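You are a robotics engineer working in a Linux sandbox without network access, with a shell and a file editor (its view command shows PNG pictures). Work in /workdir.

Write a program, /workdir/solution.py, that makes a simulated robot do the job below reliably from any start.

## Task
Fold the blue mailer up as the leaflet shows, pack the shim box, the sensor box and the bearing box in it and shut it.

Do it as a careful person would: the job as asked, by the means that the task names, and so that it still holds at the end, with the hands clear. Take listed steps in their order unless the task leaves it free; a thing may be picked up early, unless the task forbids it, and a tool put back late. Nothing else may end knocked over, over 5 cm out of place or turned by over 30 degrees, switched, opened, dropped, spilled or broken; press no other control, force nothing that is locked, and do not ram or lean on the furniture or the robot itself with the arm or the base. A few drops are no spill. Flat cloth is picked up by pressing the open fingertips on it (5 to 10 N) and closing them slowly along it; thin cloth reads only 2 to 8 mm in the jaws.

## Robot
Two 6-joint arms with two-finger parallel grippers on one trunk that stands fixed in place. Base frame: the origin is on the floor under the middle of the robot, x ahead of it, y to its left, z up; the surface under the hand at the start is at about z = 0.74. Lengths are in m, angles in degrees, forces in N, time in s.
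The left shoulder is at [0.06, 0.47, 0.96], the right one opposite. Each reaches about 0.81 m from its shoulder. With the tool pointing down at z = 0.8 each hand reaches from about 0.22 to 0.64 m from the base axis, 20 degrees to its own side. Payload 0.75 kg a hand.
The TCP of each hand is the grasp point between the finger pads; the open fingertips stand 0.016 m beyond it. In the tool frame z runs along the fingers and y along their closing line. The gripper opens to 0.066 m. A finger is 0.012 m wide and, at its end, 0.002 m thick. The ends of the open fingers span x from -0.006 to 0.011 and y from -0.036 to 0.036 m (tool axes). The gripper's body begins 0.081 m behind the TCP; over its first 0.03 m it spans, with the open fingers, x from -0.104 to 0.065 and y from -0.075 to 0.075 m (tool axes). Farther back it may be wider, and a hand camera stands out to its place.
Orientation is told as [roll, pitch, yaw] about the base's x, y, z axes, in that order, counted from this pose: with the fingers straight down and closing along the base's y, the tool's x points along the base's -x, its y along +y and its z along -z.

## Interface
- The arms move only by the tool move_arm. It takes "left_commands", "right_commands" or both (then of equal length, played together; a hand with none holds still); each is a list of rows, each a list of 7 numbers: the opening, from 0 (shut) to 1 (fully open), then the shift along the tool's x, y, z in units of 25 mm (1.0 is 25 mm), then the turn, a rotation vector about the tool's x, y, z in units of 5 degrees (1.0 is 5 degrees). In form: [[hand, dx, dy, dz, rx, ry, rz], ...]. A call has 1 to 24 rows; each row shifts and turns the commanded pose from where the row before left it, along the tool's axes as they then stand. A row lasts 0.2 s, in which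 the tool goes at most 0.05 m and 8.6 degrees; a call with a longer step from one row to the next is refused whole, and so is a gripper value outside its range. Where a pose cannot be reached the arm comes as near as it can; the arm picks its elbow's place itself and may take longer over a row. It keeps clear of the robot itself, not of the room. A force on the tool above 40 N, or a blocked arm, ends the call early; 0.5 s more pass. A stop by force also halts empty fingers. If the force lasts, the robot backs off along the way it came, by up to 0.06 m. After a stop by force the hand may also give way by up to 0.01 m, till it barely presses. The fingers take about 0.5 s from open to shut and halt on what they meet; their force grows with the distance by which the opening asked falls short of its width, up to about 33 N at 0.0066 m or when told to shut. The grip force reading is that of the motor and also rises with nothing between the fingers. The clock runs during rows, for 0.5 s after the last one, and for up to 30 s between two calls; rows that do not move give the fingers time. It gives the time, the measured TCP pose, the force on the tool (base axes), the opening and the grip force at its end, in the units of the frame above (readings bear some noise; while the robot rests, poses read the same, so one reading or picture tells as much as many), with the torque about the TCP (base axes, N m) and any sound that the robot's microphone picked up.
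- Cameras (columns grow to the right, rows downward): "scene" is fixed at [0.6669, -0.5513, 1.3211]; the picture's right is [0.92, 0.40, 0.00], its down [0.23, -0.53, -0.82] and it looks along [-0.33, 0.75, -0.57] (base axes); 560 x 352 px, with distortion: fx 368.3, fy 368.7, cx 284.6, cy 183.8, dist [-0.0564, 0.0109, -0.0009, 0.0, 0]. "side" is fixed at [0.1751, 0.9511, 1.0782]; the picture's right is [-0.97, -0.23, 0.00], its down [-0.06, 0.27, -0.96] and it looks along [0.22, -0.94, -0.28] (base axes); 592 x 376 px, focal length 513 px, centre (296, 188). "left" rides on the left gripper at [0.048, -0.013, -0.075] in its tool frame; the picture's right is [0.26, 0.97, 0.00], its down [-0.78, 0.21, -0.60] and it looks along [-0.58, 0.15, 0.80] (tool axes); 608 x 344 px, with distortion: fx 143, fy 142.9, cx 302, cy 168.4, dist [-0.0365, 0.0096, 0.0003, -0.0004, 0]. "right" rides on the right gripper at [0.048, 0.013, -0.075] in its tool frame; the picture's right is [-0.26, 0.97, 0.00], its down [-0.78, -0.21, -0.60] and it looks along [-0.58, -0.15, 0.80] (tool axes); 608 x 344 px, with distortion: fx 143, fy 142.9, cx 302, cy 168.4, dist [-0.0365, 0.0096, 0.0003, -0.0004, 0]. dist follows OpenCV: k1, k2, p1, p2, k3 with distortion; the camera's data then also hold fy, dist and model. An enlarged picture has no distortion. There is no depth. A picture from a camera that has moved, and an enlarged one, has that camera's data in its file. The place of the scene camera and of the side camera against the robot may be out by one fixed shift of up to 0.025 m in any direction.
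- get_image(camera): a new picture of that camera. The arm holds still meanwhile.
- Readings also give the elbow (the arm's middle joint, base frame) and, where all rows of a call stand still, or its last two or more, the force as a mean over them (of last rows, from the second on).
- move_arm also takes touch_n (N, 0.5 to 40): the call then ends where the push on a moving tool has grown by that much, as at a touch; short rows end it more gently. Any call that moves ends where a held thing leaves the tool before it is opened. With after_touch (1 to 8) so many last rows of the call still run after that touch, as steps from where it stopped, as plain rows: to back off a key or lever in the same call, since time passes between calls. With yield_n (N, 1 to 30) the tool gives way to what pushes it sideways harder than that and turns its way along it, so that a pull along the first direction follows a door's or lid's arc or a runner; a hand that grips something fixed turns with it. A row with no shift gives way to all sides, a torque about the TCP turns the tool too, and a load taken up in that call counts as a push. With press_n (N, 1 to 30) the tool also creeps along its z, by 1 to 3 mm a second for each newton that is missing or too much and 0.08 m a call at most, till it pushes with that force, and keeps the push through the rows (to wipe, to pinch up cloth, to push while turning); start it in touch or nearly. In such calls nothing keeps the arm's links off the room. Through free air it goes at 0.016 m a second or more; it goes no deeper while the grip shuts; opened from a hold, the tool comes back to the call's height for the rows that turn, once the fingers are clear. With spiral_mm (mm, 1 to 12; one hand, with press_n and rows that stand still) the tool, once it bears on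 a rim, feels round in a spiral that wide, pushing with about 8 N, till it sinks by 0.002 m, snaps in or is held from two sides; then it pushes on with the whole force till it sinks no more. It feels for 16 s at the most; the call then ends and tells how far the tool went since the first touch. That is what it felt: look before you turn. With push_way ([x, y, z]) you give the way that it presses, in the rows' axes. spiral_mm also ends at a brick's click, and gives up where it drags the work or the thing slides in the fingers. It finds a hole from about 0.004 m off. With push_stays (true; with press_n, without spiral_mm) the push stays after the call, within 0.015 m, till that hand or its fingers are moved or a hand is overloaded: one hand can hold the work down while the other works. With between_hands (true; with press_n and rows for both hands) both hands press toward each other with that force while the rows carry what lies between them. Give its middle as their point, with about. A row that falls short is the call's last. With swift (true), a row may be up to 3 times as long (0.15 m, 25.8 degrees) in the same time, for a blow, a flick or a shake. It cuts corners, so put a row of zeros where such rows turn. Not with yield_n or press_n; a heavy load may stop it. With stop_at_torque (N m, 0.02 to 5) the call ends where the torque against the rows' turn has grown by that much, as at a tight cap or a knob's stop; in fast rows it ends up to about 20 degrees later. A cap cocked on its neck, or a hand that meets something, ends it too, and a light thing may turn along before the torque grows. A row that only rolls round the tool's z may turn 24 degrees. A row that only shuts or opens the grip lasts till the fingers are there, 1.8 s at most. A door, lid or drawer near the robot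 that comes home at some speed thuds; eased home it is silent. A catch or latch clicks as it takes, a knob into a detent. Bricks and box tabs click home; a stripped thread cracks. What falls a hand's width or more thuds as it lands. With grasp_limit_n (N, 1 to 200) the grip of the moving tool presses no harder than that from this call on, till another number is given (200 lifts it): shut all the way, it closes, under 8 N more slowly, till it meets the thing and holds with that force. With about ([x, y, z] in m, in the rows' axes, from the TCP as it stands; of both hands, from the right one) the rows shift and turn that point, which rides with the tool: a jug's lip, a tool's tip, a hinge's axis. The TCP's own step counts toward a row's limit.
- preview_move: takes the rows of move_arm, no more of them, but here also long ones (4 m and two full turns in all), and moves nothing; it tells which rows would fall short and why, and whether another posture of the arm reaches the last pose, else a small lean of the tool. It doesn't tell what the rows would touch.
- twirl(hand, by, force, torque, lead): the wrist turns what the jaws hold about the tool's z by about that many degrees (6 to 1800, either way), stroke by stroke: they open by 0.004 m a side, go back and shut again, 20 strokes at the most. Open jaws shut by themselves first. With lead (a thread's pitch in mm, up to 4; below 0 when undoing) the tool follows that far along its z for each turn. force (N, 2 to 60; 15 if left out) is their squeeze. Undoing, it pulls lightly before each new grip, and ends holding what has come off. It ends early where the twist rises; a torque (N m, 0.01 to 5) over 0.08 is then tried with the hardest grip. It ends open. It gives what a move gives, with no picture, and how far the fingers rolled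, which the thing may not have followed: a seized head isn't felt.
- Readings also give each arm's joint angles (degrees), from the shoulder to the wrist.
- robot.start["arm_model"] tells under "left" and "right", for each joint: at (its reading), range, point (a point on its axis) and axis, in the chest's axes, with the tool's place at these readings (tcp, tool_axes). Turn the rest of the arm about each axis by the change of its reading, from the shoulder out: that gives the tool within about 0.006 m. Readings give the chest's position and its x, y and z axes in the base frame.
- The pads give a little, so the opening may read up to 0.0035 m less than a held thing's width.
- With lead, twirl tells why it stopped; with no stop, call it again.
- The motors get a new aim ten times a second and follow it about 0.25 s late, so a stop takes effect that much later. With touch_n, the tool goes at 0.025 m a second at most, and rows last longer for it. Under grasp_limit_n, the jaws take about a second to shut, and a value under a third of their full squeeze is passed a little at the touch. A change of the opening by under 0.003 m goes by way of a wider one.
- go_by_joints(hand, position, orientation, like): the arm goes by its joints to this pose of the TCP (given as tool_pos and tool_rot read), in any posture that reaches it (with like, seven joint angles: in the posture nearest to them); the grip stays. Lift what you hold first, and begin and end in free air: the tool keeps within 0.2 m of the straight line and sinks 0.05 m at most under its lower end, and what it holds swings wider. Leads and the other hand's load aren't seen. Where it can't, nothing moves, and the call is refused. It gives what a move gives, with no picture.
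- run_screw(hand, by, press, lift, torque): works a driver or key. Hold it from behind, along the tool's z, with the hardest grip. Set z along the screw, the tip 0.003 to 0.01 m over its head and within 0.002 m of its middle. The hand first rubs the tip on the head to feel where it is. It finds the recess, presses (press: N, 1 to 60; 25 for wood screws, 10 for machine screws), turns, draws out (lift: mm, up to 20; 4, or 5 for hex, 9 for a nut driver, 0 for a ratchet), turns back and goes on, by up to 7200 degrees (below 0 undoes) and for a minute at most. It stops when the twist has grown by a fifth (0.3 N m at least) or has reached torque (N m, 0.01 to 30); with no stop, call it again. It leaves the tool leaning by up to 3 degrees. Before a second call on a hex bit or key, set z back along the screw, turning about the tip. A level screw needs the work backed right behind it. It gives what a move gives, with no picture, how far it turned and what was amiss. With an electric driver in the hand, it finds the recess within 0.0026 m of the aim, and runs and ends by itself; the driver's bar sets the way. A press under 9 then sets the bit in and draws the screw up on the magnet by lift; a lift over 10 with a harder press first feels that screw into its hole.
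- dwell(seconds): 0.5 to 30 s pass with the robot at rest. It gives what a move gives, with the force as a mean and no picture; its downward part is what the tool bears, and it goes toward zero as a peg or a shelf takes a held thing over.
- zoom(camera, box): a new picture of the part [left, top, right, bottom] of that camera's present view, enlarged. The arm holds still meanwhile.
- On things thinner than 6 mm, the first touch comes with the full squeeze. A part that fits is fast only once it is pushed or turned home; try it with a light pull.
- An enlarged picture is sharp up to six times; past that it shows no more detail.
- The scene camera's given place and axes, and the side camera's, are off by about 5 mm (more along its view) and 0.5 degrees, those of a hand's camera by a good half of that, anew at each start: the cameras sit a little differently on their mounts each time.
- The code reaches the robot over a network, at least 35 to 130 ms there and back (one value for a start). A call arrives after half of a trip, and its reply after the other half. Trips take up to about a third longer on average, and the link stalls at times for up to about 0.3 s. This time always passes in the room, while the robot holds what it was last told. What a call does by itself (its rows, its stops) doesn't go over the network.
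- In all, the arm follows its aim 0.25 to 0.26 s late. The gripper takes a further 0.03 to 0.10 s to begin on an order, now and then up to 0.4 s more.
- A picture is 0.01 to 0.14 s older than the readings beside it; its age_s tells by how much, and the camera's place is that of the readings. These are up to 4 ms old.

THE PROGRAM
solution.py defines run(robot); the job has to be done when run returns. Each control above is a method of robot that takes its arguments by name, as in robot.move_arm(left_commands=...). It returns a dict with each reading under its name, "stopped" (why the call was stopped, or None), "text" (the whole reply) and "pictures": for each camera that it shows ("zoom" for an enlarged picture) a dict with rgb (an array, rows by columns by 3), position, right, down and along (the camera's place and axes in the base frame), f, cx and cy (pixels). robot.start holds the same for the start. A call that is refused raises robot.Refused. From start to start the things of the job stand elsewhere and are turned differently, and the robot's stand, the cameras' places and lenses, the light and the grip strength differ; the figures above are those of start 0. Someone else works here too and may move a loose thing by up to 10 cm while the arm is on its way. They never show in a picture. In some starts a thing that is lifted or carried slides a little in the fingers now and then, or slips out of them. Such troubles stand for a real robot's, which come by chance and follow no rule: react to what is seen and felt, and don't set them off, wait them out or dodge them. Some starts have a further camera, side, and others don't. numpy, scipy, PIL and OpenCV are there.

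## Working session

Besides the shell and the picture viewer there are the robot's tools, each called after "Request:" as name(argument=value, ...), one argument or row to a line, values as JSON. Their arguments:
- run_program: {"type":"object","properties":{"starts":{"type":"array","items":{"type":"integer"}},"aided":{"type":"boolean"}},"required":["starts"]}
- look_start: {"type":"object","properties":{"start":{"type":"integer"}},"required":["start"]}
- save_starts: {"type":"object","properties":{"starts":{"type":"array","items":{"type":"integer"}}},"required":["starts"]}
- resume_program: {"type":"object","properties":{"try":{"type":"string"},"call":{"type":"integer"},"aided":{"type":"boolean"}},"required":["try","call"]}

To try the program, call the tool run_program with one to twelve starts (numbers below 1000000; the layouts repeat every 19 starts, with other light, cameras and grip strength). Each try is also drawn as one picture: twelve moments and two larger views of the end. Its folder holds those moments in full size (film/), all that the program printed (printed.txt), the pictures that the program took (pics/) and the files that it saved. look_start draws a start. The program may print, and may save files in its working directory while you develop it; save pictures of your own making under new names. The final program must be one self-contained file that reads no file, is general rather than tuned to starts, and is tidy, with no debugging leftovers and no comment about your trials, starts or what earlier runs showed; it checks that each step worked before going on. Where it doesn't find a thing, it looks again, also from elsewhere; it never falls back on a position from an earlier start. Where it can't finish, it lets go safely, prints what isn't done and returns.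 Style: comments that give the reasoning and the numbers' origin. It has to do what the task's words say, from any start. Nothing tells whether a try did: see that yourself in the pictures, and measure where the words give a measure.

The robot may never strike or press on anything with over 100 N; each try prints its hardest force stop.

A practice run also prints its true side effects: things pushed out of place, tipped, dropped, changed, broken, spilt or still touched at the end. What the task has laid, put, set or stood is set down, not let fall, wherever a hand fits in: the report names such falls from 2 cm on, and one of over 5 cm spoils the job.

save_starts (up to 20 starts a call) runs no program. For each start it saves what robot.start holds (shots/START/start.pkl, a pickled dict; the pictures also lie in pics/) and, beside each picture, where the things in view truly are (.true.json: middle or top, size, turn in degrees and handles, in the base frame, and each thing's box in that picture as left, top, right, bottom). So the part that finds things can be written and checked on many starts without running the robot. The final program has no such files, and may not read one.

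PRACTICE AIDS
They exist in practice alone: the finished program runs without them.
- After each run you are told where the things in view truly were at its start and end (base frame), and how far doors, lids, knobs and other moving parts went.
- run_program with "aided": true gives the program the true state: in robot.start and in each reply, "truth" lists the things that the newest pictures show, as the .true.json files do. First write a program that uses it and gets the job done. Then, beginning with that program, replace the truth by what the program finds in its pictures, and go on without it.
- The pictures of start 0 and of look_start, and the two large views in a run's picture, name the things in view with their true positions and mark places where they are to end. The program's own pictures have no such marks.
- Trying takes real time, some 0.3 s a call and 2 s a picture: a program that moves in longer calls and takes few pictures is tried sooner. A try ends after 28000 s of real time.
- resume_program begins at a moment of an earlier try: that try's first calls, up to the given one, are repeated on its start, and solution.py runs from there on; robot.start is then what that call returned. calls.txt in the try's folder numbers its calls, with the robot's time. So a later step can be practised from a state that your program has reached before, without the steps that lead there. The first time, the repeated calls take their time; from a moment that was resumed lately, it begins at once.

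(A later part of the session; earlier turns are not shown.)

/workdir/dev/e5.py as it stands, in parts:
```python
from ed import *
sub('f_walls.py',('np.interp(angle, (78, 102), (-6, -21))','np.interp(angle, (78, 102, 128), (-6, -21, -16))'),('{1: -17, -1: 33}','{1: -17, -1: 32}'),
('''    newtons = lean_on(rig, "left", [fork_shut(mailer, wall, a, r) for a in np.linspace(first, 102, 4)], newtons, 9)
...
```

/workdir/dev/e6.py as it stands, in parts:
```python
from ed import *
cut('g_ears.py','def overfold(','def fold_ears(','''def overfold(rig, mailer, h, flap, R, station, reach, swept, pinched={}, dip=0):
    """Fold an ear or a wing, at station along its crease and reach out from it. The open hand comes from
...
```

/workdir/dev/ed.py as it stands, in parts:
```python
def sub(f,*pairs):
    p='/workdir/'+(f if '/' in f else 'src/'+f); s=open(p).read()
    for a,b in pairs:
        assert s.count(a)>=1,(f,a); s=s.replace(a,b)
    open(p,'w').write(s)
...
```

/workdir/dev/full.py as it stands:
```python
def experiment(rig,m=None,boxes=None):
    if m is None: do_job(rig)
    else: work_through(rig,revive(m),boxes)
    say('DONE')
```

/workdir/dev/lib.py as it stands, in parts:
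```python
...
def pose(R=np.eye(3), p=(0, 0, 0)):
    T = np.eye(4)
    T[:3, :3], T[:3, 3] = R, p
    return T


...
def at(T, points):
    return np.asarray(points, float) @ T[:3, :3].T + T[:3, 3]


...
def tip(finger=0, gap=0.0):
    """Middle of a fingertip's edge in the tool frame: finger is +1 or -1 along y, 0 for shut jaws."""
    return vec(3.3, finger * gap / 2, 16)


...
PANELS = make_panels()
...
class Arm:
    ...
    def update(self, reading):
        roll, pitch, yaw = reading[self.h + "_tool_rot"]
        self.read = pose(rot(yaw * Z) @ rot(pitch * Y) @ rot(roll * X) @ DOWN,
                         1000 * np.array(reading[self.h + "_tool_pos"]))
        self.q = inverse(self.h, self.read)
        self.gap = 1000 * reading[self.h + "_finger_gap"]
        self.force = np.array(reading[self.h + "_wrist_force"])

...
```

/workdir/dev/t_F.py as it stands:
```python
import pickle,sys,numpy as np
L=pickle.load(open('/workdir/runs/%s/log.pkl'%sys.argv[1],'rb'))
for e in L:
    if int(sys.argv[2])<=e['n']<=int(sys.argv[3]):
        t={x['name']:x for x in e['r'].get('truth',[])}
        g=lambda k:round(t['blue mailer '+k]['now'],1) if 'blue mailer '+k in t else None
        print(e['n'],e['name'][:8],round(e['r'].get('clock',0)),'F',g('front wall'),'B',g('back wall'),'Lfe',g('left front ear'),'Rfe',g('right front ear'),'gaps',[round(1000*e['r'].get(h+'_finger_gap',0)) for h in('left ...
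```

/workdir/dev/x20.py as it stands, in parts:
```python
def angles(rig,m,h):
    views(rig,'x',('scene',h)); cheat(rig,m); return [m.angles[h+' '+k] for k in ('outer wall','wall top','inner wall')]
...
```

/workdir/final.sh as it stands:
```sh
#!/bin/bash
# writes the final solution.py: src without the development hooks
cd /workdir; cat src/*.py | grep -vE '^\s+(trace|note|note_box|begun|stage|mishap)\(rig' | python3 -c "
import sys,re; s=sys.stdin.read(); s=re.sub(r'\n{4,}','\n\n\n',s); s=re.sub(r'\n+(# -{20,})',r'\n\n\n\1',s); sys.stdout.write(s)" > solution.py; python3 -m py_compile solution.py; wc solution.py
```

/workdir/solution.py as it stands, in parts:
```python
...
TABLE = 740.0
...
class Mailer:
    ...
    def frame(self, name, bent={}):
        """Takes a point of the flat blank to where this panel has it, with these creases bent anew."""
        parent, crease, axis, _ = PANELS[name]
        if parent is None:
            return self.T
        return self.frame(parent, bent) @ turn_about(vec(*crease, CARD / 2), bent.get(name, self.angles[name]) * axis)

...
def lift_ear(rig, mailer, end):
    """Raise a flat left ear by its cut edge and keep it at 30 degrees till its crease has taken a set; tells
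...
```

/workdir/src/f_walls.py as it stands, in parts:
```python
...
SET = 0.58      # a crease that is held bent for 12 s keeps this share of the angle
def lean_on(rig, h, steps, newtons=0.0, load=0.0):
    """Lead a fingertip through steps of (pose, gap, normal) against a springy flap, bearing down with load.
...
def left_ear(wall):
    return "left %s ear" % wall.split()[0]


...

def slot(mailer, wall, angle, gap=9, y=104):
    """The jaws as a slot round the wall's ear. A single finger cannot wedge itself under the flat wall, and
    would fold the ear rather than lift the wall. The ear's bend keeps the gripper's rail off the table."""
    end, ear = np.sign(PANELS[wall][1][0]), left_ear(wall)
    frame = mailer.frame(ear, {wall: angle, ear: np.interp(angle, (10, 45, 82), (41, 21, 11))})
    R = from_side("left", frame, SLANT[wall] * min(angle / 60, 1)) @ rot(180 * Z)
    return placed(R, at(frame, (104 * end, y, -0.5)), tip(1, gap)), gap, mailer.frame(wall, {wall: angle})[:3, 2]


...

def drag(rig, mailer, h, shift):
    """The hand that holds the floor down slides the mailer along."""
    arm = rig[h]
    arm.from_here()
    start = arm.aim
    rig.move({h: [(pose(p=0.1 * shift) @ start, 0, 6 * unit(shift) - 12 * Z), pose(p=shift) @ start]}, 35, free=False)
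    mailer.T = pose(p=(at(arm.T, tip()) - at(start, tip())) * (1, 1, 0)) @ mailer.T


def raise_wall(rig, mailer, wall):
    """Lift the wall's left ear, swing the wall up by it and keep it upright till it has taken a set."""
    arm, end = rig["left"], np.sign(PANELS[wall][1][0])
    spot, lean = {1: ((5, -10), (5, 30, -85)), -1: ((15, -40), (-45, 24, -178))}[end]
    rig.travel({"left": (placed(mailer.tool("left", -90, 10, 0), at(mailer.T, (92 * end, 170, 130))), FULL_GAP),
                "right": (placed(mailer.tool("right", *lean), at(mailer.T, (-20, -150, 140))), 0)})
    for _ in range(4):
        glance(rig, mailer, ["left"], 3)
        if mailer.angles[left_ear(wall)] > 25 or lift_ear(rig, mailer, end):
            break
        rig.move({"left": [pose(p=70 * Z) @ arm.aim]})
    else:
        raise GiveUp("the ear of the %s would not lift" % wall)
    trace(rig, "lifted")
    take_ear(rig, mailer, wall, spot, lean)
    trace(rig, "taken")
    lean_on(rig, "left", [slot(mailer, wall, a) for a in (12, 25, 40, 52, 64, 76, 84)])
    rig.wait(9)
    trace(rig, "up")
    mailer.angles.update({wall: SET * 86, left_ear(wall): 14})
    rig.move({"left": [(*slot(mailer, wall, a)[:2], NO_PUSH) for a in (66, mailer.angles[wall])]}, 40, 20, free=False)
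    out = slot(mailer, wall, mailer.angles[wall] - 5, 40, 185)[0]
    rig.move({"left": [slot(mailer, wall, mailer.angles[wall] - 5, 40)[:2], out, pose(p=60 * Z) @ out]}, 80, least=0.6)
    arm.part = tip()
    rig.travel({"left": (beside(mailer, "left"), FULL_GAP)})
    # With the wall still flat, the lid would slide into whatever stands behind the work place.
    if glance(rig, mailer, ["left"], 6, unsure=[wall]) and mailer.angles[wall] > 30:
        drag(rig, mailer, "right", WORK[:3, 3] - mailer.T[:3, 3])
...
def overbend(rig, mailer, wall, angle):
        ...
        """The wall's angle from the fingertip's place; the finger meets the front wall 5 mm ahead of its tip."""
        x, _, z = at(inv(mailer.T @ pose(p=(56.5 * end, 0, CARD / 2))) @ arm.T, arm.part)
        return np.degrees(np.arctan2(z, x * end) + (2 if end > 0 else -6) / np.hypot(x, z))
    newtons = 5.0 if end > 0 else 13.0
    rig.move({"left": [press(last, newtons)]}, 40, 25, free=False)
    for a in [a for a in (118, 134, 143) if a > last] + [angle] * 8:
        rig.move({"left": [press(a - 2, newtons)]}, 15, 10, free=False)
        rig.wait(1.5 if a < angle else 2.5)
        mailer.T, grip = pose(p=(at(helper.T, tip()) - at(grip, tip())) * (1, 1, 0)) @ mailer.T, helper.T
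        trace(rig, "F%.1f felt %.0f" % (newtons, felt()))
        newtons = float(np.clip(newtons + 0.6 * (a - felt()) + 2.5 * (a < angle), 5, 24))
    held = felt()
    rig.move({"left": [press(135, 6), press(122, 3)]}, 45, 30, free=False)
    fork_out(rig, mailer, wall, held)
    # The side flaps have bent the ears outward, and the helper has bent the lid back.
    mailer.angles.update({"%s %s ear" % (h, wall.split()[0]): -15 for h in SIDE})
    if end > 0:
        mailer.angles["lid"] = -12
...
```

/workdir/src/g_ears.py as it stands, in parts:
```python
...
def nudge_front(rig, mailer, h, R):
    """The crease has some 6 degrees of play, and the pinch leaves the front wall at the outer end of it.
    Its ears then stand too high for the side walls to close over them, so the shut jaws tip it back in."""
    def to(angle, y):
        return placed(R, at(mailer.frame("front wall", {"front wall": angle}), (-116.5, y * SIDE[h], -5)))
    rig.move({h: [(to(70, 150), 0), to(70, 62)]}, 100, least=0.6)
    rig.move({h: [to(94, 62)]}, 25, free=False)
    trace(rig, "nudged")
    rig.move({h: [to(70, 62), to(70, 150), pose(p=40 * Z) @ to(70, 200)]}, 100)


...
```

```bash
cd /workdir/dev; python3 - <<'E'
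from ed import *
sub('f_walls.py',
('def slot(mailer, wall, angle, gap=9, y=104):','def slot(mailer, wall, angle, gap=9, y=None):'),
('''    would fold the ear rather than lift the wall. The ear's bend keeps the gripper's rail off the table."""
    end, ear = np.sign(PANELS[wall][1][0]), left_ear(wall)
''','''    would fold the ear rather than lift the wall. The ear's bend keeps the gripper's rail off the table.
    As the wall rises the fingertips slide in to the ear's crease, where the load no longer bends it."""
    end, ear = np.sign(PANELS[wall][1][0]), left_ear(wall)
    y = y or np.interp(angle, (10, 45), (104, 88))
'''),
('''    lean_on(rig, "left", [slot(mailer, wall, a) for a in (12, 25, 40, 52, 64, 76, 84)])
''','''    grip = rig["right"].T
    newtons = lean_on(rig, "left", [slot(mailer, wall, a) for a in (12, 25, 40, 52, 64, 76)])
    follow(mailer, grip, rig["right"].T)
    lean_on(rig, "left", [slot(mailer, wall, 84)], newtons)
'''),
('''def drag(rig, mailer, h, shift):''','''def follow(mailer, before, after):
    """The mailer goes along with the fingertip that holds it down, also where that soft arm only gives way."""
    mailer.T = pose(p=(at(after, tip()) - at(before, tip())) * (1, 1, 0)) @ mailer.T


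def drag(rig, mailer, h, shift):'''),
('''    mailer.T = pose(p=(at(arm.T, tip()) - at(start, tip())) * (1, 1, 0)) @ mailer.T
''','''    follow(mailer, start, arm.T)
'''),
('''        mailer.T, grip = pose(p=(at(helper.T, tip()) - at(grip, tip())) * (1, 1, 0)) @ mailer.T, helper.T
''','''        follow(mailer, grip, helper.T)
        grip = helper.T
'''),
('''    mailer.angles.update({wall: SET * 86, left_ear(wall): 14})''','''    mailer.angles.update({wall: SET * 78, left_ear(wall): 14})'''),
)
sub('g_ears.py',('to(94, 62)','to(91, 62)'))
E
cd ..; ./build.sh dev/full.py | tail -1 | tr ';' '\n' | grep -E "raise_wall|take_ear|lean_on|nudge|dry|Error"; sed -n '/^def raise_wall/,/^def overbend/p' src/f_walls.py | tail -22; grep -E "#(9[0-9]|10[0-9]|11[01]) |\[(9[0-9]|10[0-9])\]" runs/089_start64/out.txt | cut -c1-200; python3 dev/t_F.py 089_start64 90 111 | cut -c1-70
```

```text
dry: 1047 s shift_blank:995 l tip+1/Lbe -3,tip+1/Lwing -3,tip+1/lid -3
 raise_wall:1214 l tip+1/Lbe -4,f+1/Lfe -3,f+1/Lbe -2
    take_ear(rig, mailer, wall, spot, lean)
    trace(rig, "taken")
    grip = rig["right"].T
    newtons = lean_on(rig, "left", [slot(mailer, wall, a) for a in (12, 25, 40, 52, 64, 76)])
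    follow(mailer, grip, rig["right"].T)
    lean_on(rig, "left", [slot(mailer, wall, 84)], newtons)
    rig.wait(9)
    trace(rig, "up")
    mailer.angles.update({wall: SET * 78, left_ear(wall): 14})
    rig.move({"left": [(*slot(mailer, wall, a)[:2], NO_PUSH) for a in (66, mailer.angles[wall])]}, 40, 20, free=False)
    out = slot(mailer, wall, mailer.angles[wall] - 5, 40, 185)[0]
    rig.move({"left": [slot(mailer, wall, mailer.angles[wall] - 5, 40)[:2], out, pose(p=60 * Z) @ out]}, 80, least=0.6)
    arm.part = tip()
    rig.travel({"left": (beside(mailer, "left"), FULL_GAP)})
    # With the wall still flat, the lid would slide into whatever stands behind the work place.
    if glance(rig, mailer, ["left"], 6, unsure=[wall]) and mailer.angles[wall] > 30:
        drag(rig, mailer, "right", WORK[:3, 3] - mailer.T[:3, 3])
    rig.let_up("right", by=10)
    rig.move({"right": [pose(p=mailer.T[:3, :3] @ way) @ rig["right"].aim for way in ((-5, -10, 40), (-15, -110, 100))]})


def overbend(rig, mailer, wall, angle):
  taken #90 t131 l[105 125 -12] e[-3 0 0] r[4 -6 3] e[1 1 1] M(339,3,0 y0 t0) B=1 lid=-1 Lbe=33
  up #98 t152 l[50 119 43] e[3 -6 5] r[5 -6 3] e[0 3 1] M(340,0,0 y-3 t0) B=67 Lbe=40
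   [99] TEXT stopped in row 6 (left hand): the held thing left the tool; the commanded pose is now the 
   [100] TEXT stopped in row 6 (left hand): the held thing left the tool; the commanded pose is now the 
  seen #104 stray 0.03 met 202 moved [ 1 -5 -4] err [-0.1  0.3  0.1] Lbe22:-8
   [105] TEXT stopped in row 2 (right hand): the force on the tool passed its limit at 40 N (the reading
  seen #111 stray 0.03 met 509 moved [-3 -2  2] err [0.5 0.4 0.2] 
STAGE the back wall raised (1) #111 t173 at(396,7,-2)
90 move_arm 131 F 0.1 B 0.8 Lfe None Rfe 0.0 gaps [9, 0]
91 move_arm 132 F 0.1 B 1.8 Lfe None Rfe 0.0 gaps [9, 0]
92 move_arm 134 F 0.1 B 6.3 Lfe 0.1 Rfe 0.1 gaps [9, 0]
93 move_arm 136 F 0.3 B 24.5 Lfe 0.1 Rfe 0.1 gaps [9, 0]
94 move_arm 138 F 0.5 B 31.1 Lfe 0.1 Rfe 0.1 gaps [10, 0]
95 move_arm 140 F 0.5 B 41.9 Lfe 0.1 Rfe 0.1 gaps [10, 0]
96 move_arm 141 F 0.5 B 56.6 Lfe 0.1 Rfe 0.1 gaps [11, 0]
97 move_arm 142 F 0.5 B 65.7 Lfe 0.1 Rfe 0.1 gaps [11, 0]
98 dwell 152 F 0.5 B 67.3 Lfe 0.1 Rfe 0.1 gaps [11, 0]
99 move_arm 154 F 0.5 B 45.6 Lfe 0.1 Rfe 0.1 gaps [11, 0]
100 move_arm 156 F 0.5 B 32.4 Lfe 0.1 Rfe 0.1 gaps [9, 0]
101 move_arm 157 F 0.5 B 32.4 Lfe 0.1 Rfe 0.1 gaps [8, 0]
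102 move_arm 160 F 0.5 B 31.9 Lfe 0.1 Rfe 0.1 gaps [40, 0]
103 move_arm 164 F 0.5 B 31.9 Lfe 0.1 Rfe 0.1 gaps [66, 0]
104 get_imag 0 F 0.5 B 31.9 Lfe 0.1 Rfe 0.1 gaps [0, 0]
105 move_arm 165 F 0.5 B 31.5 Lfe 0.1 Rfe 0.2 gaps [66, 0]
106 move_arm 168 F 0.5 B 28.7 Lfe 0.1 Rfe 0.2 gaps [66, 0]
107 move_arm 169 F 0.5 B 28.7 Lfe 0.1 Rfe 0.2 gaps [66, 0]
108 move_arm 171 F 0.5 B 28.7 Lfe 0.1 Rfe 0.2 gaps [66, 0]
109 move_arm 173 F None B None Lfe 0.1 Rfe 0.2 gaps [66, 66]
110 get_imag 0 F None B None Lfe 0.1 Rfe 0.2 gaps [0, 0]
111 get_imag 0 F None B None Lfe 0.1 Rfe 0.2 gaps [0, 0]
```

```bash
cd /workdir/dev; python3 - <<'E'
from ed import *
sub('f_walls.py',
('''        if mailer.angles[left_ear(wall)] > 25 or lift_ear(rig, mailer, end):
''','''        # After a first try the ear's end may stand high enough as it is.
        if at(mailer.frame(left_ear(wall)), (104 * end, 135, 0))[2] > TABLE + 18 or lift_ear(rig, mailer, end):
'''))
E
cd ..; ./build.sh dev/full.py | tail -3 | cut -c1-100; ./final.sh; cp solution.py v/solution_090.py; rm -rf src_090; cp -r src src_090
```

```text
Done: the lid shut
DONE
dry: 1047 s shift_blank:995 l tip+1/Lbe -3,tip+1/Lwing -3,tip+1/lid -3; shift_blank:995 r tip-1/Rout
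 1932 13858 95905 solution.py
```

Request:
run_program(
  starts=[71,72,73,74,75,76,77,78,79,80],
)

```text
start 71: the program ran to its end; ended at 1108 s after 601 calls; force stops 0; side effects: none; picture: runs/090_start71/film.png
truly, at the start (base frame, m): blue mailer middle [0.338, 0.041, 0.741], turned -99.0 degrees; shim box middle [0.336, 0.375, 0.748], turned -79.0 degrees; blue mailer inside top [0.342, 0.04, 0.743], turned -99.0 degrees; sensor box middle [0.517, 0.32, 0.748], turned -60.0 degrees; bearing box middle [0.523, -0.359, 0.748], turned -116.0 degrees; blue mailer left inner wall middle [0.37, 0.248, 0.741], turned to 0.0 degrees (shut 90.0, open 0.0); blue mailer left wall top middle [0.364, 0.209, 0.741], turned to 0.0 degrees (shut 90.0, open 0.0); blue mailer left outer wall middle [0.358, 0.169, 0.741], turned to -0.0 degrees (shut 90.0, open 0.0); blue mailer left back ear middle [0.446, 0.141, 0.741], turned to 0.0 degrees (shut 90.0, open 0.0); blue mailer right outer wall middle [0.318, -0.088, 0.741], turned to -0.0 degrees (shut 90.0, open 0.0); blue mailer right front ear middle [0.23, -0.059, 0.741], turned to -0.0 degrees (shut 90.0, open 0.0); blue mailer right wall top middle [0.312, -0.127, 0.741], turned to 0.0 degrees (shut 90.0, open 0.0); blue mailer right inner wall middle [0.306, -0.166, 0.741], turned to 0.0 degrees (shut 90.0, open 0.0); blue mailer front wall middle [0.246, 0.055, 0.741], turned to -0.0 degrees (shut 90.0, open 0.0); blue mailer left lid wing middle [0.536, 0.121, 0.741], turned to 0.0 degrees (shut 90.0, open 0.0); blue mailer left front ear middle [0.265, 0.169, 0.741], turned to -0.0 degrees (shut 90.0, open 0.0)
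truly, at the end (base frame, m): blue mailer middle [0.396, 0.011, 0.741], turned -92.0 degrees; shim box middle [0.399, 0.012, 0.751], turned 178.0 degrees; blue mailer inside top [0.4, 0.011, 0.743], turned -92.0 degrees; sensor box middle [0.388, 0.008, 0.767], turned 87.0 degrees; bearing box middle [0.39, 0.013, 0.784], turned -2.0 degrees; blue mailer left wall top middle [0.399, 0.101, 0.815], turned to 81.8 degrees (shut 90.0, open 0.0); blue mailer left front ear middle [0.364, 0.102, 0.779], turned to 89.8 degrees (shut 90.0, open 0.0); blue mailer right wall top middle [0.393, -0.079, 0.815], turned to 80.8 degrees (shut 90.0, open 0.0); blue mailer left outer wall middle [0.399, 0.104, 0.778], turned to 89.7 degrees (shut 90.0, open 0.0); blue mailer left inner wall middle [0.399, 0.097, 0.78], turned to 97.6 degrees (shut 90.0, open 0.0); blue mailer left lid wing middle [0.404, 0.087, 0.786], turned to 101.2 degrees (shut 90.0, open 0.0); blue mailer right front ear middle [0.357, -0.078, 0.779], turned to 89.8 degrees (shut 90.0, open 0.0); blue mailer left back ear middle [0.431, 0.1, 0.777], turned to 89.5 degrees (shut 90.0, open 0.0); blue mailer right outer wall middle [0.393, -0.083, 0.778], turned to 89.7 degrees (shut 90.0, open 0.0); blue mailer right inner wall middle [0.393, -0.076, 0.78], turned to 98.5 degrees (shut 90.0, open 0.0); blue mailer right lid wing middle [0.398, -0.066, 0.786], turned to 101.9 degrees (shut 90.0, open 0.0)
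truly, parts that move: blue mailer left inner wall turns from 90 (shut) to 0 (open) degrees: 0 at the start, -0.1 to 108.4 on the way, 97.6 at the end; blue mailer left wall top turns from 90 (shut) to 0 (open) degrees: 0 at the start, 0 to 95.7 on the way, 81.8 at the end; blue mailer left outer wall turns from 90 (shut) to 0 (open) degrees: -0 at the start, -0 to 90.8 on the way, 89.7 at the end; blue mailer left back ear turns from 90 (shut) to 0 (open) degrees: 0 at the start, -33.6 to 172 on the way, 89.5 at the end; blue mailer right outer wall turns from 90 (shut) to 0 (open) degrees: -0 at the start, -0 to 90.8 on the way, 89.7 at the end; blue mailer right front ear turns from 90 (shut) to 0 (open) degrees: -0 at the start, -32.9 to 172 on the way, 89.8 at the end; blue mailer right wall top turns from 90 (shut) to 0 (open) degrees: 0 at the start, -0.1 to 96.1 on the way, 80.8 at the end; blue mailer right inner wall turns from 90 (shut) to 0 (open) degrees: 0 at the start, -0.1 to 109.8 on the way, 98.5 at the end
Done: the back wall raised
Done: the back wall upright
Done: the front wall raised
Done: the front wall upright
Done: the left ears in
Done: the right ears in
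Done: the left wall latched
Done: the right wall latched
Done: the shim box packed
Done: the sensor box packed
Done: the bearing box packed
Done: the left lid wing folded
Done: the right lid wing folded
Done: the lid shut

start 72: the program ran to its end; ended at 1202 s after 626 calls; force stops 0; side effects: none; picture: runs/090_start72/film.png
truly, at the start (base frame, m): blue mailer middle [0.299, 0.033, 0.741], turned -93.0 degrees; shim box middle [0.495, 0.265, 0.748], turned 76.0 degrees; blue mailer inside top [0.303, 0.033, 0.743], turned -93.0 degrees; sensor box middle [0.241, 0.386, 0.748], turned -3.0 degrees; bearing box middle [0.371, -0.341, 0.748], turned 90.0 degrees; blue mailer right outer wall middle [0.293, -0.097, 0.741], turned to -0.0 degrees (shut 90.0, open 0.0); blue mailer right back ear middle [0.385, -0.086, 0.741], turned to 0.0 degrees (shut 90.0, open 0.0); blue mailer right wall top middle [0.291, -0.136, 0.741], turned to 0.0 degrees (shut 90.0, open 0.0); blue mailer right inner wall middle [0.289, -0.175, 0.741], turned to 0.0 degrees (shut 90.0, open 0.0); blue mailer right front ear middle [0.202, -0.077, 0.741], turned to -0.0 degrees (shut 90.0, open 0.0); blue mailer right lid wing middle [0.478, -0.084, 0.741], turned to 0.0 degrees (shut 90.0, open 0.0); blue mailer back wall middle [0.392, 0.029, 0.741], turned to -0.0 degrees (shut 90.0, open 0.0); blue mailer front wall middle [0.207, 0.038, 0.741], turned to -0.0 degrees (shut 90.0, open 0.0); blue mailer lid middle [0.484, 0.025, 0.741], turned to -0.0 degrees (shut 90.0, open 0.0); blue mailer left inner wall middle [0.309, 0.242, 0.741], turned to 0.0 degrees (shut 90.0, open 0.0); blue mailer left wall top middle [0.307, 0.203, 0.741], turned to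 0.0 degrees (shut 90.0, open 0.0)
truly, at the end (base frame, m): blue mailer middle [0.398, 0.013, 0.741], turned -95.0 degrees; shim box middle [0.403, 0.013, 0.751], turned -4.0 degrees; blue mailer inside top [0.402, 0.012, 0.743], turned -95.0 degrees; sensor box middle [0.389, 0.01, 0.767], turned 85.0 degrees; bearing box middle [0.388, 0.014, 0.784], turned 176.0 degrees; blue mailer left wall top middle [0.406, 0.103, 0.815], turned to 82.0 degrees (shut 90.0, open 0.0); blue mailer left front ear middle [0.37, 0.105, 0.779], turned to 89.8 degrees (shut 90.0, open 0.0); blue mailer right wall top middle [0.39, -0.077, 0.815], turned to 80.6 degrees (shut 90.0, open 0.0); blue mailer left outer wall middle [0.406, 0.106, 0.778], turned to 89.7 degrees (shut 90.0, open 0.0); blue mailer left inner wall middle [0.405, 0.099, 0.78], turned to 97.3 degrees (shut 90.0, open 0.0); blue mailer left lid wing middle [0.408, 0.088, 0.786], turned to 102.1 degrees (shut 90.0, open 0.0); blue mailer right front ear middle [0.355, -0.074, 0.779], turned to 89.6 degrees (shut 90.0, open 0.0); blue mailer left back ear middle [0.437, 0.1, 0.777], turned to 89.5 degrees (shut 90.0, open 0.0); blue mailer right outer wall middle [0.39, -0.081, 0.778], turned to 89.7 degrees (shut 90.0, open 0.0); blue mailer right inner wall middle [0.391, -0.073, 0.78], turned to 98.7 degrees (shut 90.0, open 0.0); blue mailer right back ear middle [0.422, -0.08, 0.777], turned to 89.5 degrees (shut 90.0, open 0.0)
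truly, parts that move: blue mailer right outer wall turns from 90 (shut) to 0 (open) degrees: -0 at the start, -0 to 90.7 on the way, 89.7 at the end; blue mailer right back ear turns from 90 (shut) to 0 (open) degrees: 0 at the start, -17 to 172 on the way, 89.5 at the end; blue mailer right wall top turns from 90 (shut) to 0 (open) degrees: 0 at the start, -0.1 to 93.8 on the way, 80.6 at the end; blue mailer right inner wall turns from 90 (shut) to 0 (open) degrees: 0 at the start, -0.2 to 110.5 on the way, 98.7 at the end; blue mailer right front ear turns from 90 (shut) to 0 (open) degrees: -0 at the start, -34.9 to 172 on the way, 89.6 at the end; blue mailer right lid wing turns from 90 (shut) to 0 (open) degrees: 0 at the start, 0 to 172 on the way, 102.1 at the end; blue mailer back wall turns from 90 (shut) to 0 (open) degrees: -0 at the start, -0 to 148.4 on the way, 89.6 at the end; blue mailer front wall turns from 90 (shut) to 0 (open) degrees: -0 at the start, -0 to 148.8 on the way, 83.1 at the end
Done: the back wall raised
Done: the back wall upright
Done: the front wall raised
Done: the front wall upright
Done: the left ears in
Done: the right ears in
Done: the left wall latched
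Done: the right wall latched
Done: the shim box packed
Done: the sensor box packed
Done: the bearing box packed
Done: the left lid wing folded
Done: the right lid wing folded
Done: the lid shut

start 73: the program ran to its end; ended at 1322 s after 694 calls; force stops 1, the hardest at 44 N; side effects: none; picture: runs/090_start73/film.png
truly, at the start (base frame, m): blue mailer middle [0.25, 0.0, 0.741], turned -94.0 degrees; shim box middle [0.283, 0.337, 0.748], turned 78.0 degrees; blue mailer inside top [0.254, -0.001, 0.743], turned -94.0 degrees; sensor box middle [0.451, 0.325, 0.748], turned -135.0 degrees; bearing box middle [0.303, -0.337, 0.748], turned 179.0 degrees; blue mailer right back ear middle [0.334, -0.121, 0.741], turned to 0.0 degrees (shut 90.0, open 0.0); blue mailer right lid wing middle [0.427, -0.121, 0.741], turned to 0.0 degrees (shut 90.0, open 0.0); blue mailer right outer wall middle [0.242, -0.13, 0.741], turned to -0.0 degrees (shut 90.0, open 0.0); blue mailer back wall middle [0.343, -0.006, 0.741], turned to -0.0 degrees (shut 90.0, open 0.0); blue mailer right wall top middle [0.239, -0.17, 0.741], turned to 0.0 degrees (shut 90.0, open 0.0); blue mailer lid middle [0.434, -0.012, 0.741], turned to -0.0 degrees (shut 90.0, open 0.0); blue mailer right inner wall middle [0.236, -0.209, 0.741], turned to 0.0 degrees (shut 90.0, open 0.0); blue mailer right front ear middle [0.151, -0.109, 0.741], turned to -0.0 degrees (shut 90.0, open 0.0); blue mailer tuck flap middle [0.522, -0.018, 0.741], turned to -0.0 degrees (shut 90.0, open 0.0); blue mailer front wall middle [0.158, 0.006, 0.741], turned to -0.0 degrees (shut 90.0, open 0.0); blue mailer left wall top middle [0.261, 0.169, 0.741], turned to 0.0 degrees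 (shut 90.0, open 0.0)
truly, at the end (base frame, m): blue mailer middle [0.391, 0.011, 0.741], turned -89.0 degrees; shim box middle [0.393, 0.012, 0.751], turned 2.0 degrees; blue mailer inside top [0.395, 0.011, 0.743], turned -89.0 degrees; sensor box middle [0.382, 0.013, 0.767], turned -90.0 degrees; bearing box middle [0.382, 0.012, 0.784], turned 0.0 degrees; blue mailer left wall top middle [0.389, 0.102, 0.815], turned to 80.9 degrees (shut 90.0, open 0.0); blue mailer right wall top middle [0.392, -0.079, 0.815], turned to 81.7 degrees (shut 90.0, open 0.0); blue mailer left front ear middle [0.354, 0.101, 0.779], turned to 89.7 degrees (shut 90.0, open 0.0); blue mailer left outer wall middle [0.389, 0.105, 0.778], turned to 89.7 degrees (shut 90.0, open 0.0); blue mailer right front ear middle [0.356, -0.079, 0.779], turned to 89.8 degrees (shut 90.0, open 0.0); blue mailer left inner wall middle [0.389, 0.098, 0.78], turned to 98.5 degrees (shut 90.0, open 0.0); blue mailer right outer wall middle [0.392, -0.082, 0.778], turned to 89.7 degrees (shut 90.0, open 0.0); blue mailer left lid wing middle [0.394, 0.088, 0.786], turned to 102.0 degrees (shut 90.0, open 0.0); blue mailer left back ear middle [0.421, 0.102, 0.777], turned to 89.5 degrees (shut 90.0, open 0.0); blue mailer right inner wall middle [0.392, -0.075, 0.78], turned to 97.7 degrees (shut 90.0, open 0.0); blue mailer right lid wing middle [0.396, -0.065, 0.786], turned to 102.0 degrees (shut 90.0, open 0.0)
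truly, parts that move: blue mailer right back ear turns from 90 (shut) to 0 (open) degrees: 0 at the start, -17.6 to 171.6 on the way, 89.5 at the end; blue mailer right lid wing turns from 90 (shut) to 0 (open) degrees: 0 at the start, 0 to 172 on the way, 102 at the end; blue mailer right outer wall turns from 90 (shut) to 0 (open) degrees: -0 at the start, -0 to 90.7 on the way, 89.7 at the end; blue mailer back wall turns from 90 (shut) to 0 (open) degrees: -0 at the start, -0 to 148.8 on the way, 88.8 at the end; blue mailer right wall top turns from 90 (shut) to 0 (open) degrees: 0 at the start, -1.4 to 96.1 on the way, 81.7 at the end; blue mailer lid turns from 90 (shut) to 0 (open) degrees: -0 at the start, -32.7 to 93.7 on the way, 93.7 at the end; blue mailer right inner wall turns from 90 (shut) to 0 (open) degrees: 0 at the start, -0.2 to 110 on the way, 97.7 at the end; blue mailer right front ear turns from 90 (shut) to 0 (open) degrees: -0 at the start, -33.9 to 172 on the way, 89.8 at the end
Done: the back wall raised
Done: the back wall upright
Done: the front wall raised
Done: the front wall upright
Done: the left ears in
Done: the right ears in
Done: the left wall latched
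Done: the right wall latched
Done: the shim box packed
Done: the sensor box packed
On the way to the bearing box packed: the bearing box has slipped out of the jaws
Done: the bearing box packed
Done: the left lid wing folded
Done: the right lid wing folded
Done: the lid shut

start 74: the program ran to its end; ended at 1224 s after 678 calls; force stops 0; side effects: none; picture: runs/090_start74/film.png
truly, at the start (base frame, m): blue mailer middle [0.325, 0.024, 0.741], turned -119.0 degrees; shim box middle [0.375, 0.316, 0.748], turned 27.0 degrees; blue mailer inside top [0.329, 0.022, 0.743], turned -119.0 degrees; sensor box middle [0.57, 0.266, 0.748], turned 93.0 degrees; bearing box middle [0.338, -0.41, 0.748], turned 19.0 degrees; blue mailer right back ear middle [0.35, -0.121, 0.741], turned to 0.0 degrees (shut 90.0, open 0.0); blue mailer right outer wall middle [0.263, -0.09, 0.741], turned to -0.0 degrees (shut 90.0, open 0.0); blue mailer right wall top middle [0.244, -0.125, 0.741], turned to 0.0 degrees (shut 90.0, open 0.0); blue mailer back wall middle [0.407, -0.02, 0.741], turned to -0.0 degrees (shut 90.0, open 0.0); blue mailer right lid wing middle [0.434, -0.16, 0.741], turned to 0.0 degrees (shut 90.0, open 0.0); blue mailer right inner wall middle [0.225, -0.159, 0.741], turned to 0.0 degrees (shut 90.0, open 0.0); blue mailer lid middle [0.487, -0.064, 0.741], turned to -0.0 degrees (shut 90.0, open 0.0); blue mailer right front ear middle [0.19, -0.033, 0.741], turned to -0.0 degrees (shut 90.0, open 0.0); blue mailer left wall top middle [0.407, 0.173, 0.741], turned to 0.0 degrees (shut 90.0, open 0.0); blue mailer left inner wall middle [0.425, 0.208, 0.741], turned to 0.0 degrees (shut 90.0, open 0.0); blue mailer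 left front ear middle [0.3, 0.169, 0.741], turned to -0.0 degrees (shut 90.0, open 0.0)
truly, at the end (base frame, m): blue mailer middle [0.404, 0.012, 0.741], turned -98.0 degrees; shim box middle [0.411, 0.013, 0.751], turned 173.0 degrees; blue mailer inside top [0.408, 0.012, 0.743], turned -98.0 degrees; sensor box middle [0.396, 0.012, 0.767], turned -97.0 degrees; bearing box middle [0.399, 0.013, 0.784], turned 174.0 degrees; blue mailer left wall top middle [0.416, 0.102, 0.815], turned to 81.0 degrees (shut 90.0, open 0.0); blue mailer left front ear middle [0.381, 0.106, 0.779], turned to 89.7 degrees (shut 90.0, open 0.0); blue mailer right wall top middle [0.391, -0.077, 0.815], turned to 80.9 degrees (shut 90.0, open 0.0); blue mailer left outer wall middle [0.417, 0.105, 0.778], turned to 89.7 degrees (shut 90.0, open 0.0); blue mailer left inner wall middle [0.416, 0.098, 0.78], turned to 98.4 degrees (shut 90.0, open 0.0); blue mailer left lid wing middle [0.417, 0.088, 0.786], turned to 101.8 degrees (shut 90.0, open 0.0); blue mailer right front ear middle [0.356, -0.072, 0.779], turned to 89.7 degrees (shut 90.0, open 0.0); blue mailer right outer wall middle [0.391, -0.08, 0.778], turned to 89.7 degrees (shut 90.0, open 0.0); blue mailer right inner wall middle [0.392, -0.073, 0.78], turned to 98.4 degrees (shut 90.0, open 0.0); blue mailer left back ear middle [0.447, 0.097, 0.776], turned to 89.5 degrees (shut 90.0, open 0.0); blue mailer right back ear middle [0.422, -0.081, 0.776], turned to 89.5 degrees (shut 90.0, open 0.0)
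truly, parts that move: blue mailer right back ear turns from 90 (shut) to 0 (open) degrees: 0 at the start, -18.9 to 172 on the way, 89.5 at the end; blue mailer right outer wall turns from 90 (shut) to 0 (open) degrees: -0 at the start, -0 to 90.7 on the way, 89.7 at the end; blue mailer right wall top turns from 90 (shut) to 0 (open) degrees: 0 at the start, -1.7 to 97.8 on the way, 80.9 at the end; blue mailer back wall turns from 90 (shut) to 0 (open) degrees: -0 at the start, -0 to 149.2 on the way, 90.3 at the end; blue mailer right lid wing turns from 90 (shut) to 0 (open) degrees: 0 at the start, 0 to 172 on the way, 102.1 at the end; blue mailer right inner wall turns from 90 (shut) to 0 (open) degrees: 0 at the start, -0.1 to 109.1 on the way, 98.4 at the end; blue mailer lid turns from 90 (shut) to 0 (open) degrees: -0 at the start, -34.6 to 92.2 on the way, 92.2 at the end; blue mailer right front ear turns from 90 (shut) to 0 (open) degrees: -0 at the start, -32.6 to 172 on the way, 89.7 at the end
Done: the back wall raised
Done: the back wall upright
Done: the front wall raised
Done: the front wall upright
Done: the left ears in
Done: the right ears in
Done: the left wall latched
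Done: the right wall latched
Done: the shim box packed
Done: the sensor box packed
Done: the bearing box packed
Done: the left lid wing folded
Done: the right lid wing folded
Done: the lid shut

start 75: the program ran to its end; ended at 1238 s after 669 calls; force stops 0; side effects: none; picture: runs/090_start75/film.png
truly, at the start (base frame, m): blue mailer middle [0.314, -0.028, 0.741], turned -107.0 degrees; shim box middle [0.276, 0.217, 0.748], turned -167.0 degrees; blue mailer inside top [0.318, -0.029, 0.743], turned -107.0 degrees; sensor box middle [0.442, 0.291, 0.748], turned 47.0 degrees; bearing box middle [0.443, -0.356, 0.748], turned -94.0 degrees; blue mailer left wall top middle [0.363, 0.135, 0.741], turned to 0.0 degrees (shut 90.0, open 0.0); blue mailer left outer wall middle [0.351, 0.097, 0.741], turned to -0.0 degrees (shut 90.0, open 0.0); blue mailer left inner wall middle [0.374, 0.173, 0.741], turned to 0.0 degrees (shut 90.0, open 0.0); blue mailer right back ear middle [0.369, -0.164, 0.741], turned to 0.0 degrees (shut 90.0, open 0.0); blue mailer left front ear middle [0.259, 0.109, 0.741], turned to -0.0 degrees (shut 90.0, open 0.0); blue mailer right lid wing middle [0.46, -0.185, 0.741], turned to 0.0 degrees (shut 90.0, open 0.0); blue mailer right outer wall middle [0.277, -0.152, 0.741], turned to -0.0 degrees (shut 90.0, open 0.0); blue mailer right wall top middle [0.266, -0.191, 0.741], turned to 0.0 degrees (shut 90.0, open 0.0); blue mailer left back ear middle [0.435, 0.057, 0.741], turned to 0.0 degrees (shut 90.0, open 0.0); blue mailer right inner wall middle [0.255, -0.228, 0.741], turned to 0.0 degrees (shut 90.0, open 0.0); blue mailer back wall middle [0.404, -0.054, 0.741], turned to -0.0 degrees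 (shut 90.0, open 0.0)
truly, at the end (base frame, m): blue mailer middle [0.406, 0.015, 0.741], turned -96.0 degrees; shim box middle [0.409, 0.014, 0.751], turned -7.0 degrees; blue mailer inside top [0.41, 0.015, 0.743], turned -96.0 degrees; sensor box middle [0.398, 0.012, 0.767], turned 84.0 degrees; bearing box middle [0.396, 0.019, 0.784], turned -6.0 degrees; blue mailer left wall top middle [0.416, 0.105, 0.815], turned to 82.1 degrees (shut 90.0, open 0.0); blue mailer left front ear middle [0.38, 0.109, 0.779], turned to 89.8 degrees (shut 90.0, open 0.0); blue mailer left outer wall middle [0.416, 0.108, 0.778], turned to 89.7 degrees (shut 90.0, open 0.0); blue mailer right wall top middle [0.396, -0.074, 0.815], turned to 84.9 degrees (shut 90.0, open 0.0); blue mailer left inner wall middle [0.415, 0.101, 0.78], turned to 97.3 degrees (shut 90.0, open 0.0); blue mailer left lid wing middle [0.419, 0.091, 0.786], turned to 102.0 degrees (shut 90.0, open 0.0); blue mailer left back ear middle [0.448, 0.101, 0.777], turned to 89.5 degrees (shut 90.0, open 0.0); blue mailer right front ear middle [0.361, -0.07, 0.779], turned to 89.9 degrees (shut 90.0, open 0.0); blue mailer right outer wall middle [0.396, -0.078, 0.778], turned to 89.6 degrees (shut 90.0, open 0.0); blue mailer right inner wall middle [0.396, -0.071, 0.779], turned to 94.5 degrees (shut 90.0, open 0.0); blue mailer right back ear middle [0.428, -0.078, 0.777], turned to 89.5 degrees (shut 90.0, open 0.0)
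truly, parts that move: blue mailer left wall top turns from 90 (shut) to 0 (open) degrees: 0 at the start, -1.5 to 97.3 on the way, 82.1 at the end; blue mailer left outer wall turns from 90 (shut) to 0 (open) degrees: -0 at the start, -0.1 to 90.7 on the way, 89.7 at the end; blue mailer left inner wall turns from 90 (shut) to 0 (open) degrees: 0 at the start, -0.1 to 109.2 on the way, 97.3 at the end; blue mailer right back ear turns from 90 (shut) to 0 (open) degrees: 0 at the start, -19.1 to 171 on the way, 89.5 at the end; blue mailer left front ear turns from 90 (shut) to 0 (open) degrees: -0 at the start, -28.4 to 172 on the way, 89.8 at the end; blue mailer right lid wing turns from 90 (shut) to 0 (open) degrees: 0 at the start, 0 to 172 on the way, 101.9 at the end; blue mailer right outer wall turns from 90 (shut) to 0 (open) degrees: -0 at the start, -0 to 90.8 on the way, 89.6 at the end; blue mailer right wall top turns from 90 (shut) to 0 (open) degrees: 0 at the start, -1.7 to 97.8 on the way, 84.9 at the end
Done: the back wall raised
Done: the back wall upright
Done: the front wall raised
Done: the front wall upright
Done: the left ears in
Done: the right ears in
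Done: the left wall latched
Done: the right wall latched
Done: the shim box packed
Done: the sensor box packed
Done: the bearing box packed
Done: the left lid wing folded
Done: the right lid wing folded
Done: the lid shut

start 76: the program ran to its end; ended at 1214 s after 663 calls; force stops 0; side effects: none; picture: runs/090_start76/film.png
truly, at the start (base frame, m): blue mailer middle [0.278, 0.151, 0.741], turned -111.0 degrees; shim box middle [0.313, 0.445, 0.748], turned -25.0 degrees; blue mailer inside top [0.282, 0.15, 0.743], turned -111.0 degrees; sensor box middle [0.457, 0.401, 0.748], turned 153.0 degrees; bearing box middle [0.5, -0.195, 0.748], turned -167.0 degrees; blue mailer right back ear middle [0.323, 0.011, 0.741], turned to 0.0 degrees (shut 90.0, open 0.0); blue mailer right outer wall middle [0.232, 0.03, 0.741], turned to -0.0 degrees (shut 90.0, open 0.0); blue mailer right wall top middle [0.218, -0.008, 0.741], turned to 0.0 degrees (shut 90.0, open 0.0); blue mailer left inner wall middle [0.352, 0.347, 0.741], turned to 0.0 degrees (shut 90.0, open 0.0); blue mailer right inner wall middle [0.204, -0.044, 0.741], turned to 0.0 degrees (shut 90.0, open 0.0); blue mailer right lid wing middle [0.411, -0.016, 0.741], turned to 0.0 degrees (shut 90.0, open 0.0); blue mailer left wall top middle [0.338, 0.31, 0.741], turned to 0.0 degrees (shut 90.0, open 0.0); blue mailer back wall middle [0.365, 0.118, 0.741], turned to -0.0 degrees (shut 90.0, open 0.0); blue mailer right front ear middle [0.151, 0.076, 0.741], turned to -0.0 degrees (shut 90.0, open 0.0); blue mailer left outer wall middle [0.324, 0.273, 0.741], turned to -0.0 degrees (shut 90.0, open 0.0); blue mailer lid middle [0.45, 0.086, 0.741], turned to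 -0.0 degrees (shut 90.0, open 0.0)
truly, at the end (base frame, m): blue mailer middle [0.394, 0.012, 0.741], turned -98.0 degrees; shim box middle [0.403, 0.008, 0.751], turned 172.0 degrees; blue mailer inside top [0.398, 0.011, 0.743], turned -98.0 degrees; sensor box middle [0.387, 0.014, 0.767], turned -98.0 degrees; bearing box middle [0.386, 0.014, 0.784], turned -9.0 degrees; blue mailer left wall top middle [0.407, 0.101, 0.815], turned to 82.3 degrees (shut 90.0, open 0.0); blue mailer left front ear middle [0.371, 0.106, 0.779], turned to 89.8 degrees (shut 90.0, open 0.0); blue mailer right wall top middle [0.381, -0.078, 0.815], turned to 81.3 degrees (shut 90.0, open 0.0); blue mailer left outer wall middle [0.407, 0.104, 0.778], turned to 89.7 degrees (shut 90.0, open 0.0); blue mailer left inner wall middle [0.406, 0.097, 0.779], turned to 97.1 degrees (shut 90.0, open 0.0); blue mailer left lid wing middle [0.409, 0.087, 0.786], turned to 102.0 degrees (shut 90.0, open 0.0); blue mailer right outer wall middle [0.38, -0.081, 0.778], turned to 89.7 degrees (shut 90.0, open 0.0); blue mailer right front ear middle [0.346, -0.072, 0.779], turned to 89.9 degrees (shut 90.0, open 0.0); blue mailer right inner wall middle [0.381, -0.074, 0.78], turned to 98.0 degrees (shut 90.0, open 0.0); blue mailer left back ear middle [0.438, 0.096, 0.777], turned to 89.5 degrees (shut 90.0, open 0.0); blue mailer right back ear middle [0.412, -0.082, 0.777], turned to 89.9 degrees (shut 90.0, open 0.0)
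truly, parts that move: blue mailer right back ear turns from 90 (shut) to 0 (open) degrees: 0 at the start, -20.3 to 172 on the way, 89.9 at the end; blue mailer right outer wall turns from 90 (shut) to 0 (open) degrees: -0 at the start, -0 to 90.8 on the way, 89.7 at the end; blue mailer right wall top turns from 90 (shut) to 0 (open) degrees: 0 at the start, -1 to 96.2 on the way, 81.3 at the end; blue mailer left inner wall turns from 90 (shut) to 0 (open) degrees: 0 at the start, -0.1 to 109.8 on the way, 97.1 at the end; blue mailer right inner wall turns from 90 (shut) to 0 (open) degrees: 0 at the start, -0.1 to 109.6 on the way, 98 at the end; blue mailer right lid wing turns from 90 (shut) to 0 (open) degrees: 0 at the start, 0 to 172 on the way, 101.9 at the end; blue mailer left wall top turns from 90 (shut) to 0 (open) degrees: 0 at the start, -1.4 to 94.8 on the way, 82.3 at the end; blue mailer back wall turns from 90 (shut) to 0 (open) degrees: -0 at the start, -0 to 149.6 on the way, 89.5 at the end
Done: the back wall raised
Done: the back wall upright
Done: the front wall raised
Done: the front wall upright
Done: the left ears in
Done: the right ears in
Done: the left wall latched
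Done: the right wall latched
Done: the shim box packed
On the way to the sensor box packed: the sensor box has slipped out of the jaws
Done: the sensor box packed
Done: the bearing box packed
Done: the left lid wing folded
Done: the right lid wing folded
Done: the lid shut

start 77: the program ran to its end; ended at 1235 s after 676 calls; force stops 0; side effects: none; picture: runs/090_start77/film.png
truly, at the start (base frame, m): blue mailer middle [0.298, -0.024, 0.741], turned -61.0 degrees; shim box middle [0.337, 0.45, 0.748], turned 135.0 degrees; blue mailer inside top [0.301, -0.022, 0.743], turned -61.0 degrees; sensor box middle [0.496, 0.313, 0.748], turned 99.0 degrees; bearing box middle [0.226, -0.379, 0.748], turned 143.0 degrees; blue mailer right outer wall middle [0.36, -0.138, 0.741], turned to -0.0 degrees (shut 90.0, open 0.0); blue mailer right wall top middle [0.379, -0.173, 0.741], turned to 0.0 degrees (shut 90.0, open 0.0); blue mailer right front ear middle [0.272, -0.169, 0.741], turned to -0.0 degrees (shut 90.0, open 0.0); blue mailer right back ear middle [0.433, -0.081, 0.741], turned to 0.0 degrees (shut 90.0, open 0.0); blue mailer right inner wall middle [0.398, -0.207, 0.741], turned to 0.0 degrees (shut 90.0, open 0.0); blue mailer front wall middle [0.216, -0.068, 0.741], turned to -0.0 degrees (shut 90.0, open 0.0); blue mailer left lid wing middle [0.407, 0.16, 0.741], turned to 0.0 degrees (shut 90.0, open 0.0); blue mailer back wall middle [0.379, 0.021, 0.741], turned to -0.0 degrees (shut 90.0, open 0.0); blue mailer right lid wing middle [0.511, -0.032, 0.741], turned to 0.0 degrees (shut 90.0, open 0.0); taped carton middle [0.74, 0.434, 0.86], turned -94.0 degrees; blue mailer left back ear middle [0.323, 0.121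, 0.741], turned to 0.0 degrees (shut 90.0, open 0.0)
truly, at the end (base frame, m): blue mailer middle [0.402, 0.01, 0.741], turned -98.0 degrees; shim box middle [0.41, 0.009, 0.751], turned -8.0 degrees; blue mailer inside top [0.406, 0.009, 0.743], turned -98.0 degrees; sensor box middle [0.396, 0.012, 0.767], turned -99.0 degrees; bearing box middle [0.392, 0.011, 0.784], turned -8.0 degrees; blue mailer left wall top middle [0.414, 0.099, 0.815], turned to 80.6 degrees (shut 90.0, open 0.0); blue mailer left front ear middle [0.379, 0.104, 0.779], turned to 89.5 degrees (shut 90.0, open 0.0); blue mailer right wall top middle [0.389, -0.08, 0.815], turned to 84.8 degrees (shut 90.0, open 0.0); blue mailer left outer wall middle [0.415, 0.102, 0.778], turned to 89.7 degrees (shut 90.0, open 0.0); blue mailer left inner wall middle [0.414, 0.095, 0.78], turned to 98.8 degrees (shut 90.0, open 0.0); blue mailer right front ear middle [0.354, -0.075, 0.779], turned to 89.9 degrees (shut 90.0, open 0.0); blue mailer left lid wing middle [0.415, 0.085, 0.786], turned to 102.2 degrees (shut 90.0, open 0.0); blue mailer right outer wall middle [0.389, -0.083, 0.778], turned to 89.7 degrees (shut 90.0, open 0.0); blue mailer right inner wall middle [0.39, -0.076, 0.779], turned to 94.7 degrees (shut 90.0, open 0.0); blue mailer left back ear middle [0.445, 0.094, 0.777], turned to 89.5 degrees (shut 90.0, open 0.0); blue mailer right back ear middle [0.42, -0.084, 0.777], turned to 89.7 degrees (shut 90.0, open 0.0)
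truly, parts that move: blue mailer right outer wall turns from 90 (shut) to 0 (open) degrees: -0 at the start, -0 to 90.8 on the way, 89.7 at the end; blue mailer right wall top turns from 90 (shut) to 0 (open) degrees: 0 at the start, -1.7 to 88 on the way, 84.8 at the end; blue mailer right front ear turns from 90 (shut) to 0 (open) degrees: -0 at the start, -33.7 to 172 on the way, 89.9 at the end; blue mailer right back ear turns from 90 (shut) to 0 (open) degrees: 0 at the start, -17.1 to 172 on the way, 89.7 at the end; blue mailer right inner wall turns from 90 (shut) to 0 (open) degrees: 0 at the start, -0.1 to 107.5 on the way, 94.7 at the end; blue mailer front wall turns from 90 (shut) to 0 (open) degrees: -0 at the start, -0 to 148.5 on the way, 83.3 at the end; blue mailer left lid wing turns from 90 (shut) to 0 (open) degrees: 0 at the start, -12.2 to 172 on the way, 102.2 at the end; blue mailer back wall turns from 90 (shut) to 0 (open) degrees: -0 at the start, -0 to 148.6 on the way, 90.2 at the end
Done: the back wall raised
Done: the back wall upright
Done: the front wall raised
Done: the front wall upright
Done: the left ears in
Done: the right ears in
Done: the left wall latched
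Done: the right wall latched
Done: the shim box packed
Done: the sensor box packed
On the way to the bearing box packed: the bearing box has slipped out of the jaws
Done: the bearing box packed
Done: the left lid wing folded
Done: the right lid wing folded
Done: the lid shut

start 78: the program ran to its end; ended at 1193 s after 659 calls; force stops 0; side effects: none; picture: runs/090_start78/film.png
truly, at the start (base frame, m): blue mailer middle [0.242, 0.035, 0.741], turned -90.0 degrees; shim box middle [0.231, 0.36, 0.748], turned 98.0 degrees; blue mailer inside top [0.246, 0.035, 0.743], turned -90.0 degrees; sensor box middle [0.465, 0.265, 0.748], turned 146.0 degrees; bearing box middle [0.4, -0.411, 0.748], turned -59.0 degrees; blue mailer right back ear middle [0.334, -0.079, 0.741], turned to 0.0 degrees (shut 90.0, open 0.0); blue mailer right lid wing middle [0.427, -0.072, 0.741], turned to 0.0 degrees (shut 90.0, open 0.0); blue mailer right outer wall middle [0.243, -0.095, 0.741], turned to -0.0 degrees (shut 90.0, open 0.0); blue mailer left lid wing middle [0.425, 0.146, 0.741], turned to 0.0 degrees (shut 90.0, open 0.0); blue mailer back wall middle [0.335, 0.036, 0.741], turned to -0.0 degrees (shut 90.0, open 0.0); blue mailer left back ear middle [0.332, 0.151, 0.741], turned to 0.0 degrees (shut 90.0, open 0.0); blue mailer right wall top middle [0.243, -0.135, 0.741], turned to 0.0 degrees (shut 90.0, open 0.0); blue mailer lid middle [0.426, 0.037, 0.741], turned to -0.0 degrees (shut 90.0, open 0.0); blue mailer right inner wall middle [0.244, -0.174, 0.741], turned to 0.0 degrees (shut 90.0, open 0.0); blue mailer left wall top middle [0.24, 0.205, 0.741], turned to 0.0 degrees (shut 90.0, open 0.0); blue mailer left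 inner wall middle [0.24, 0.244, 0.741], turned to 0.0 degrees (shut 90.0, open 0.0)
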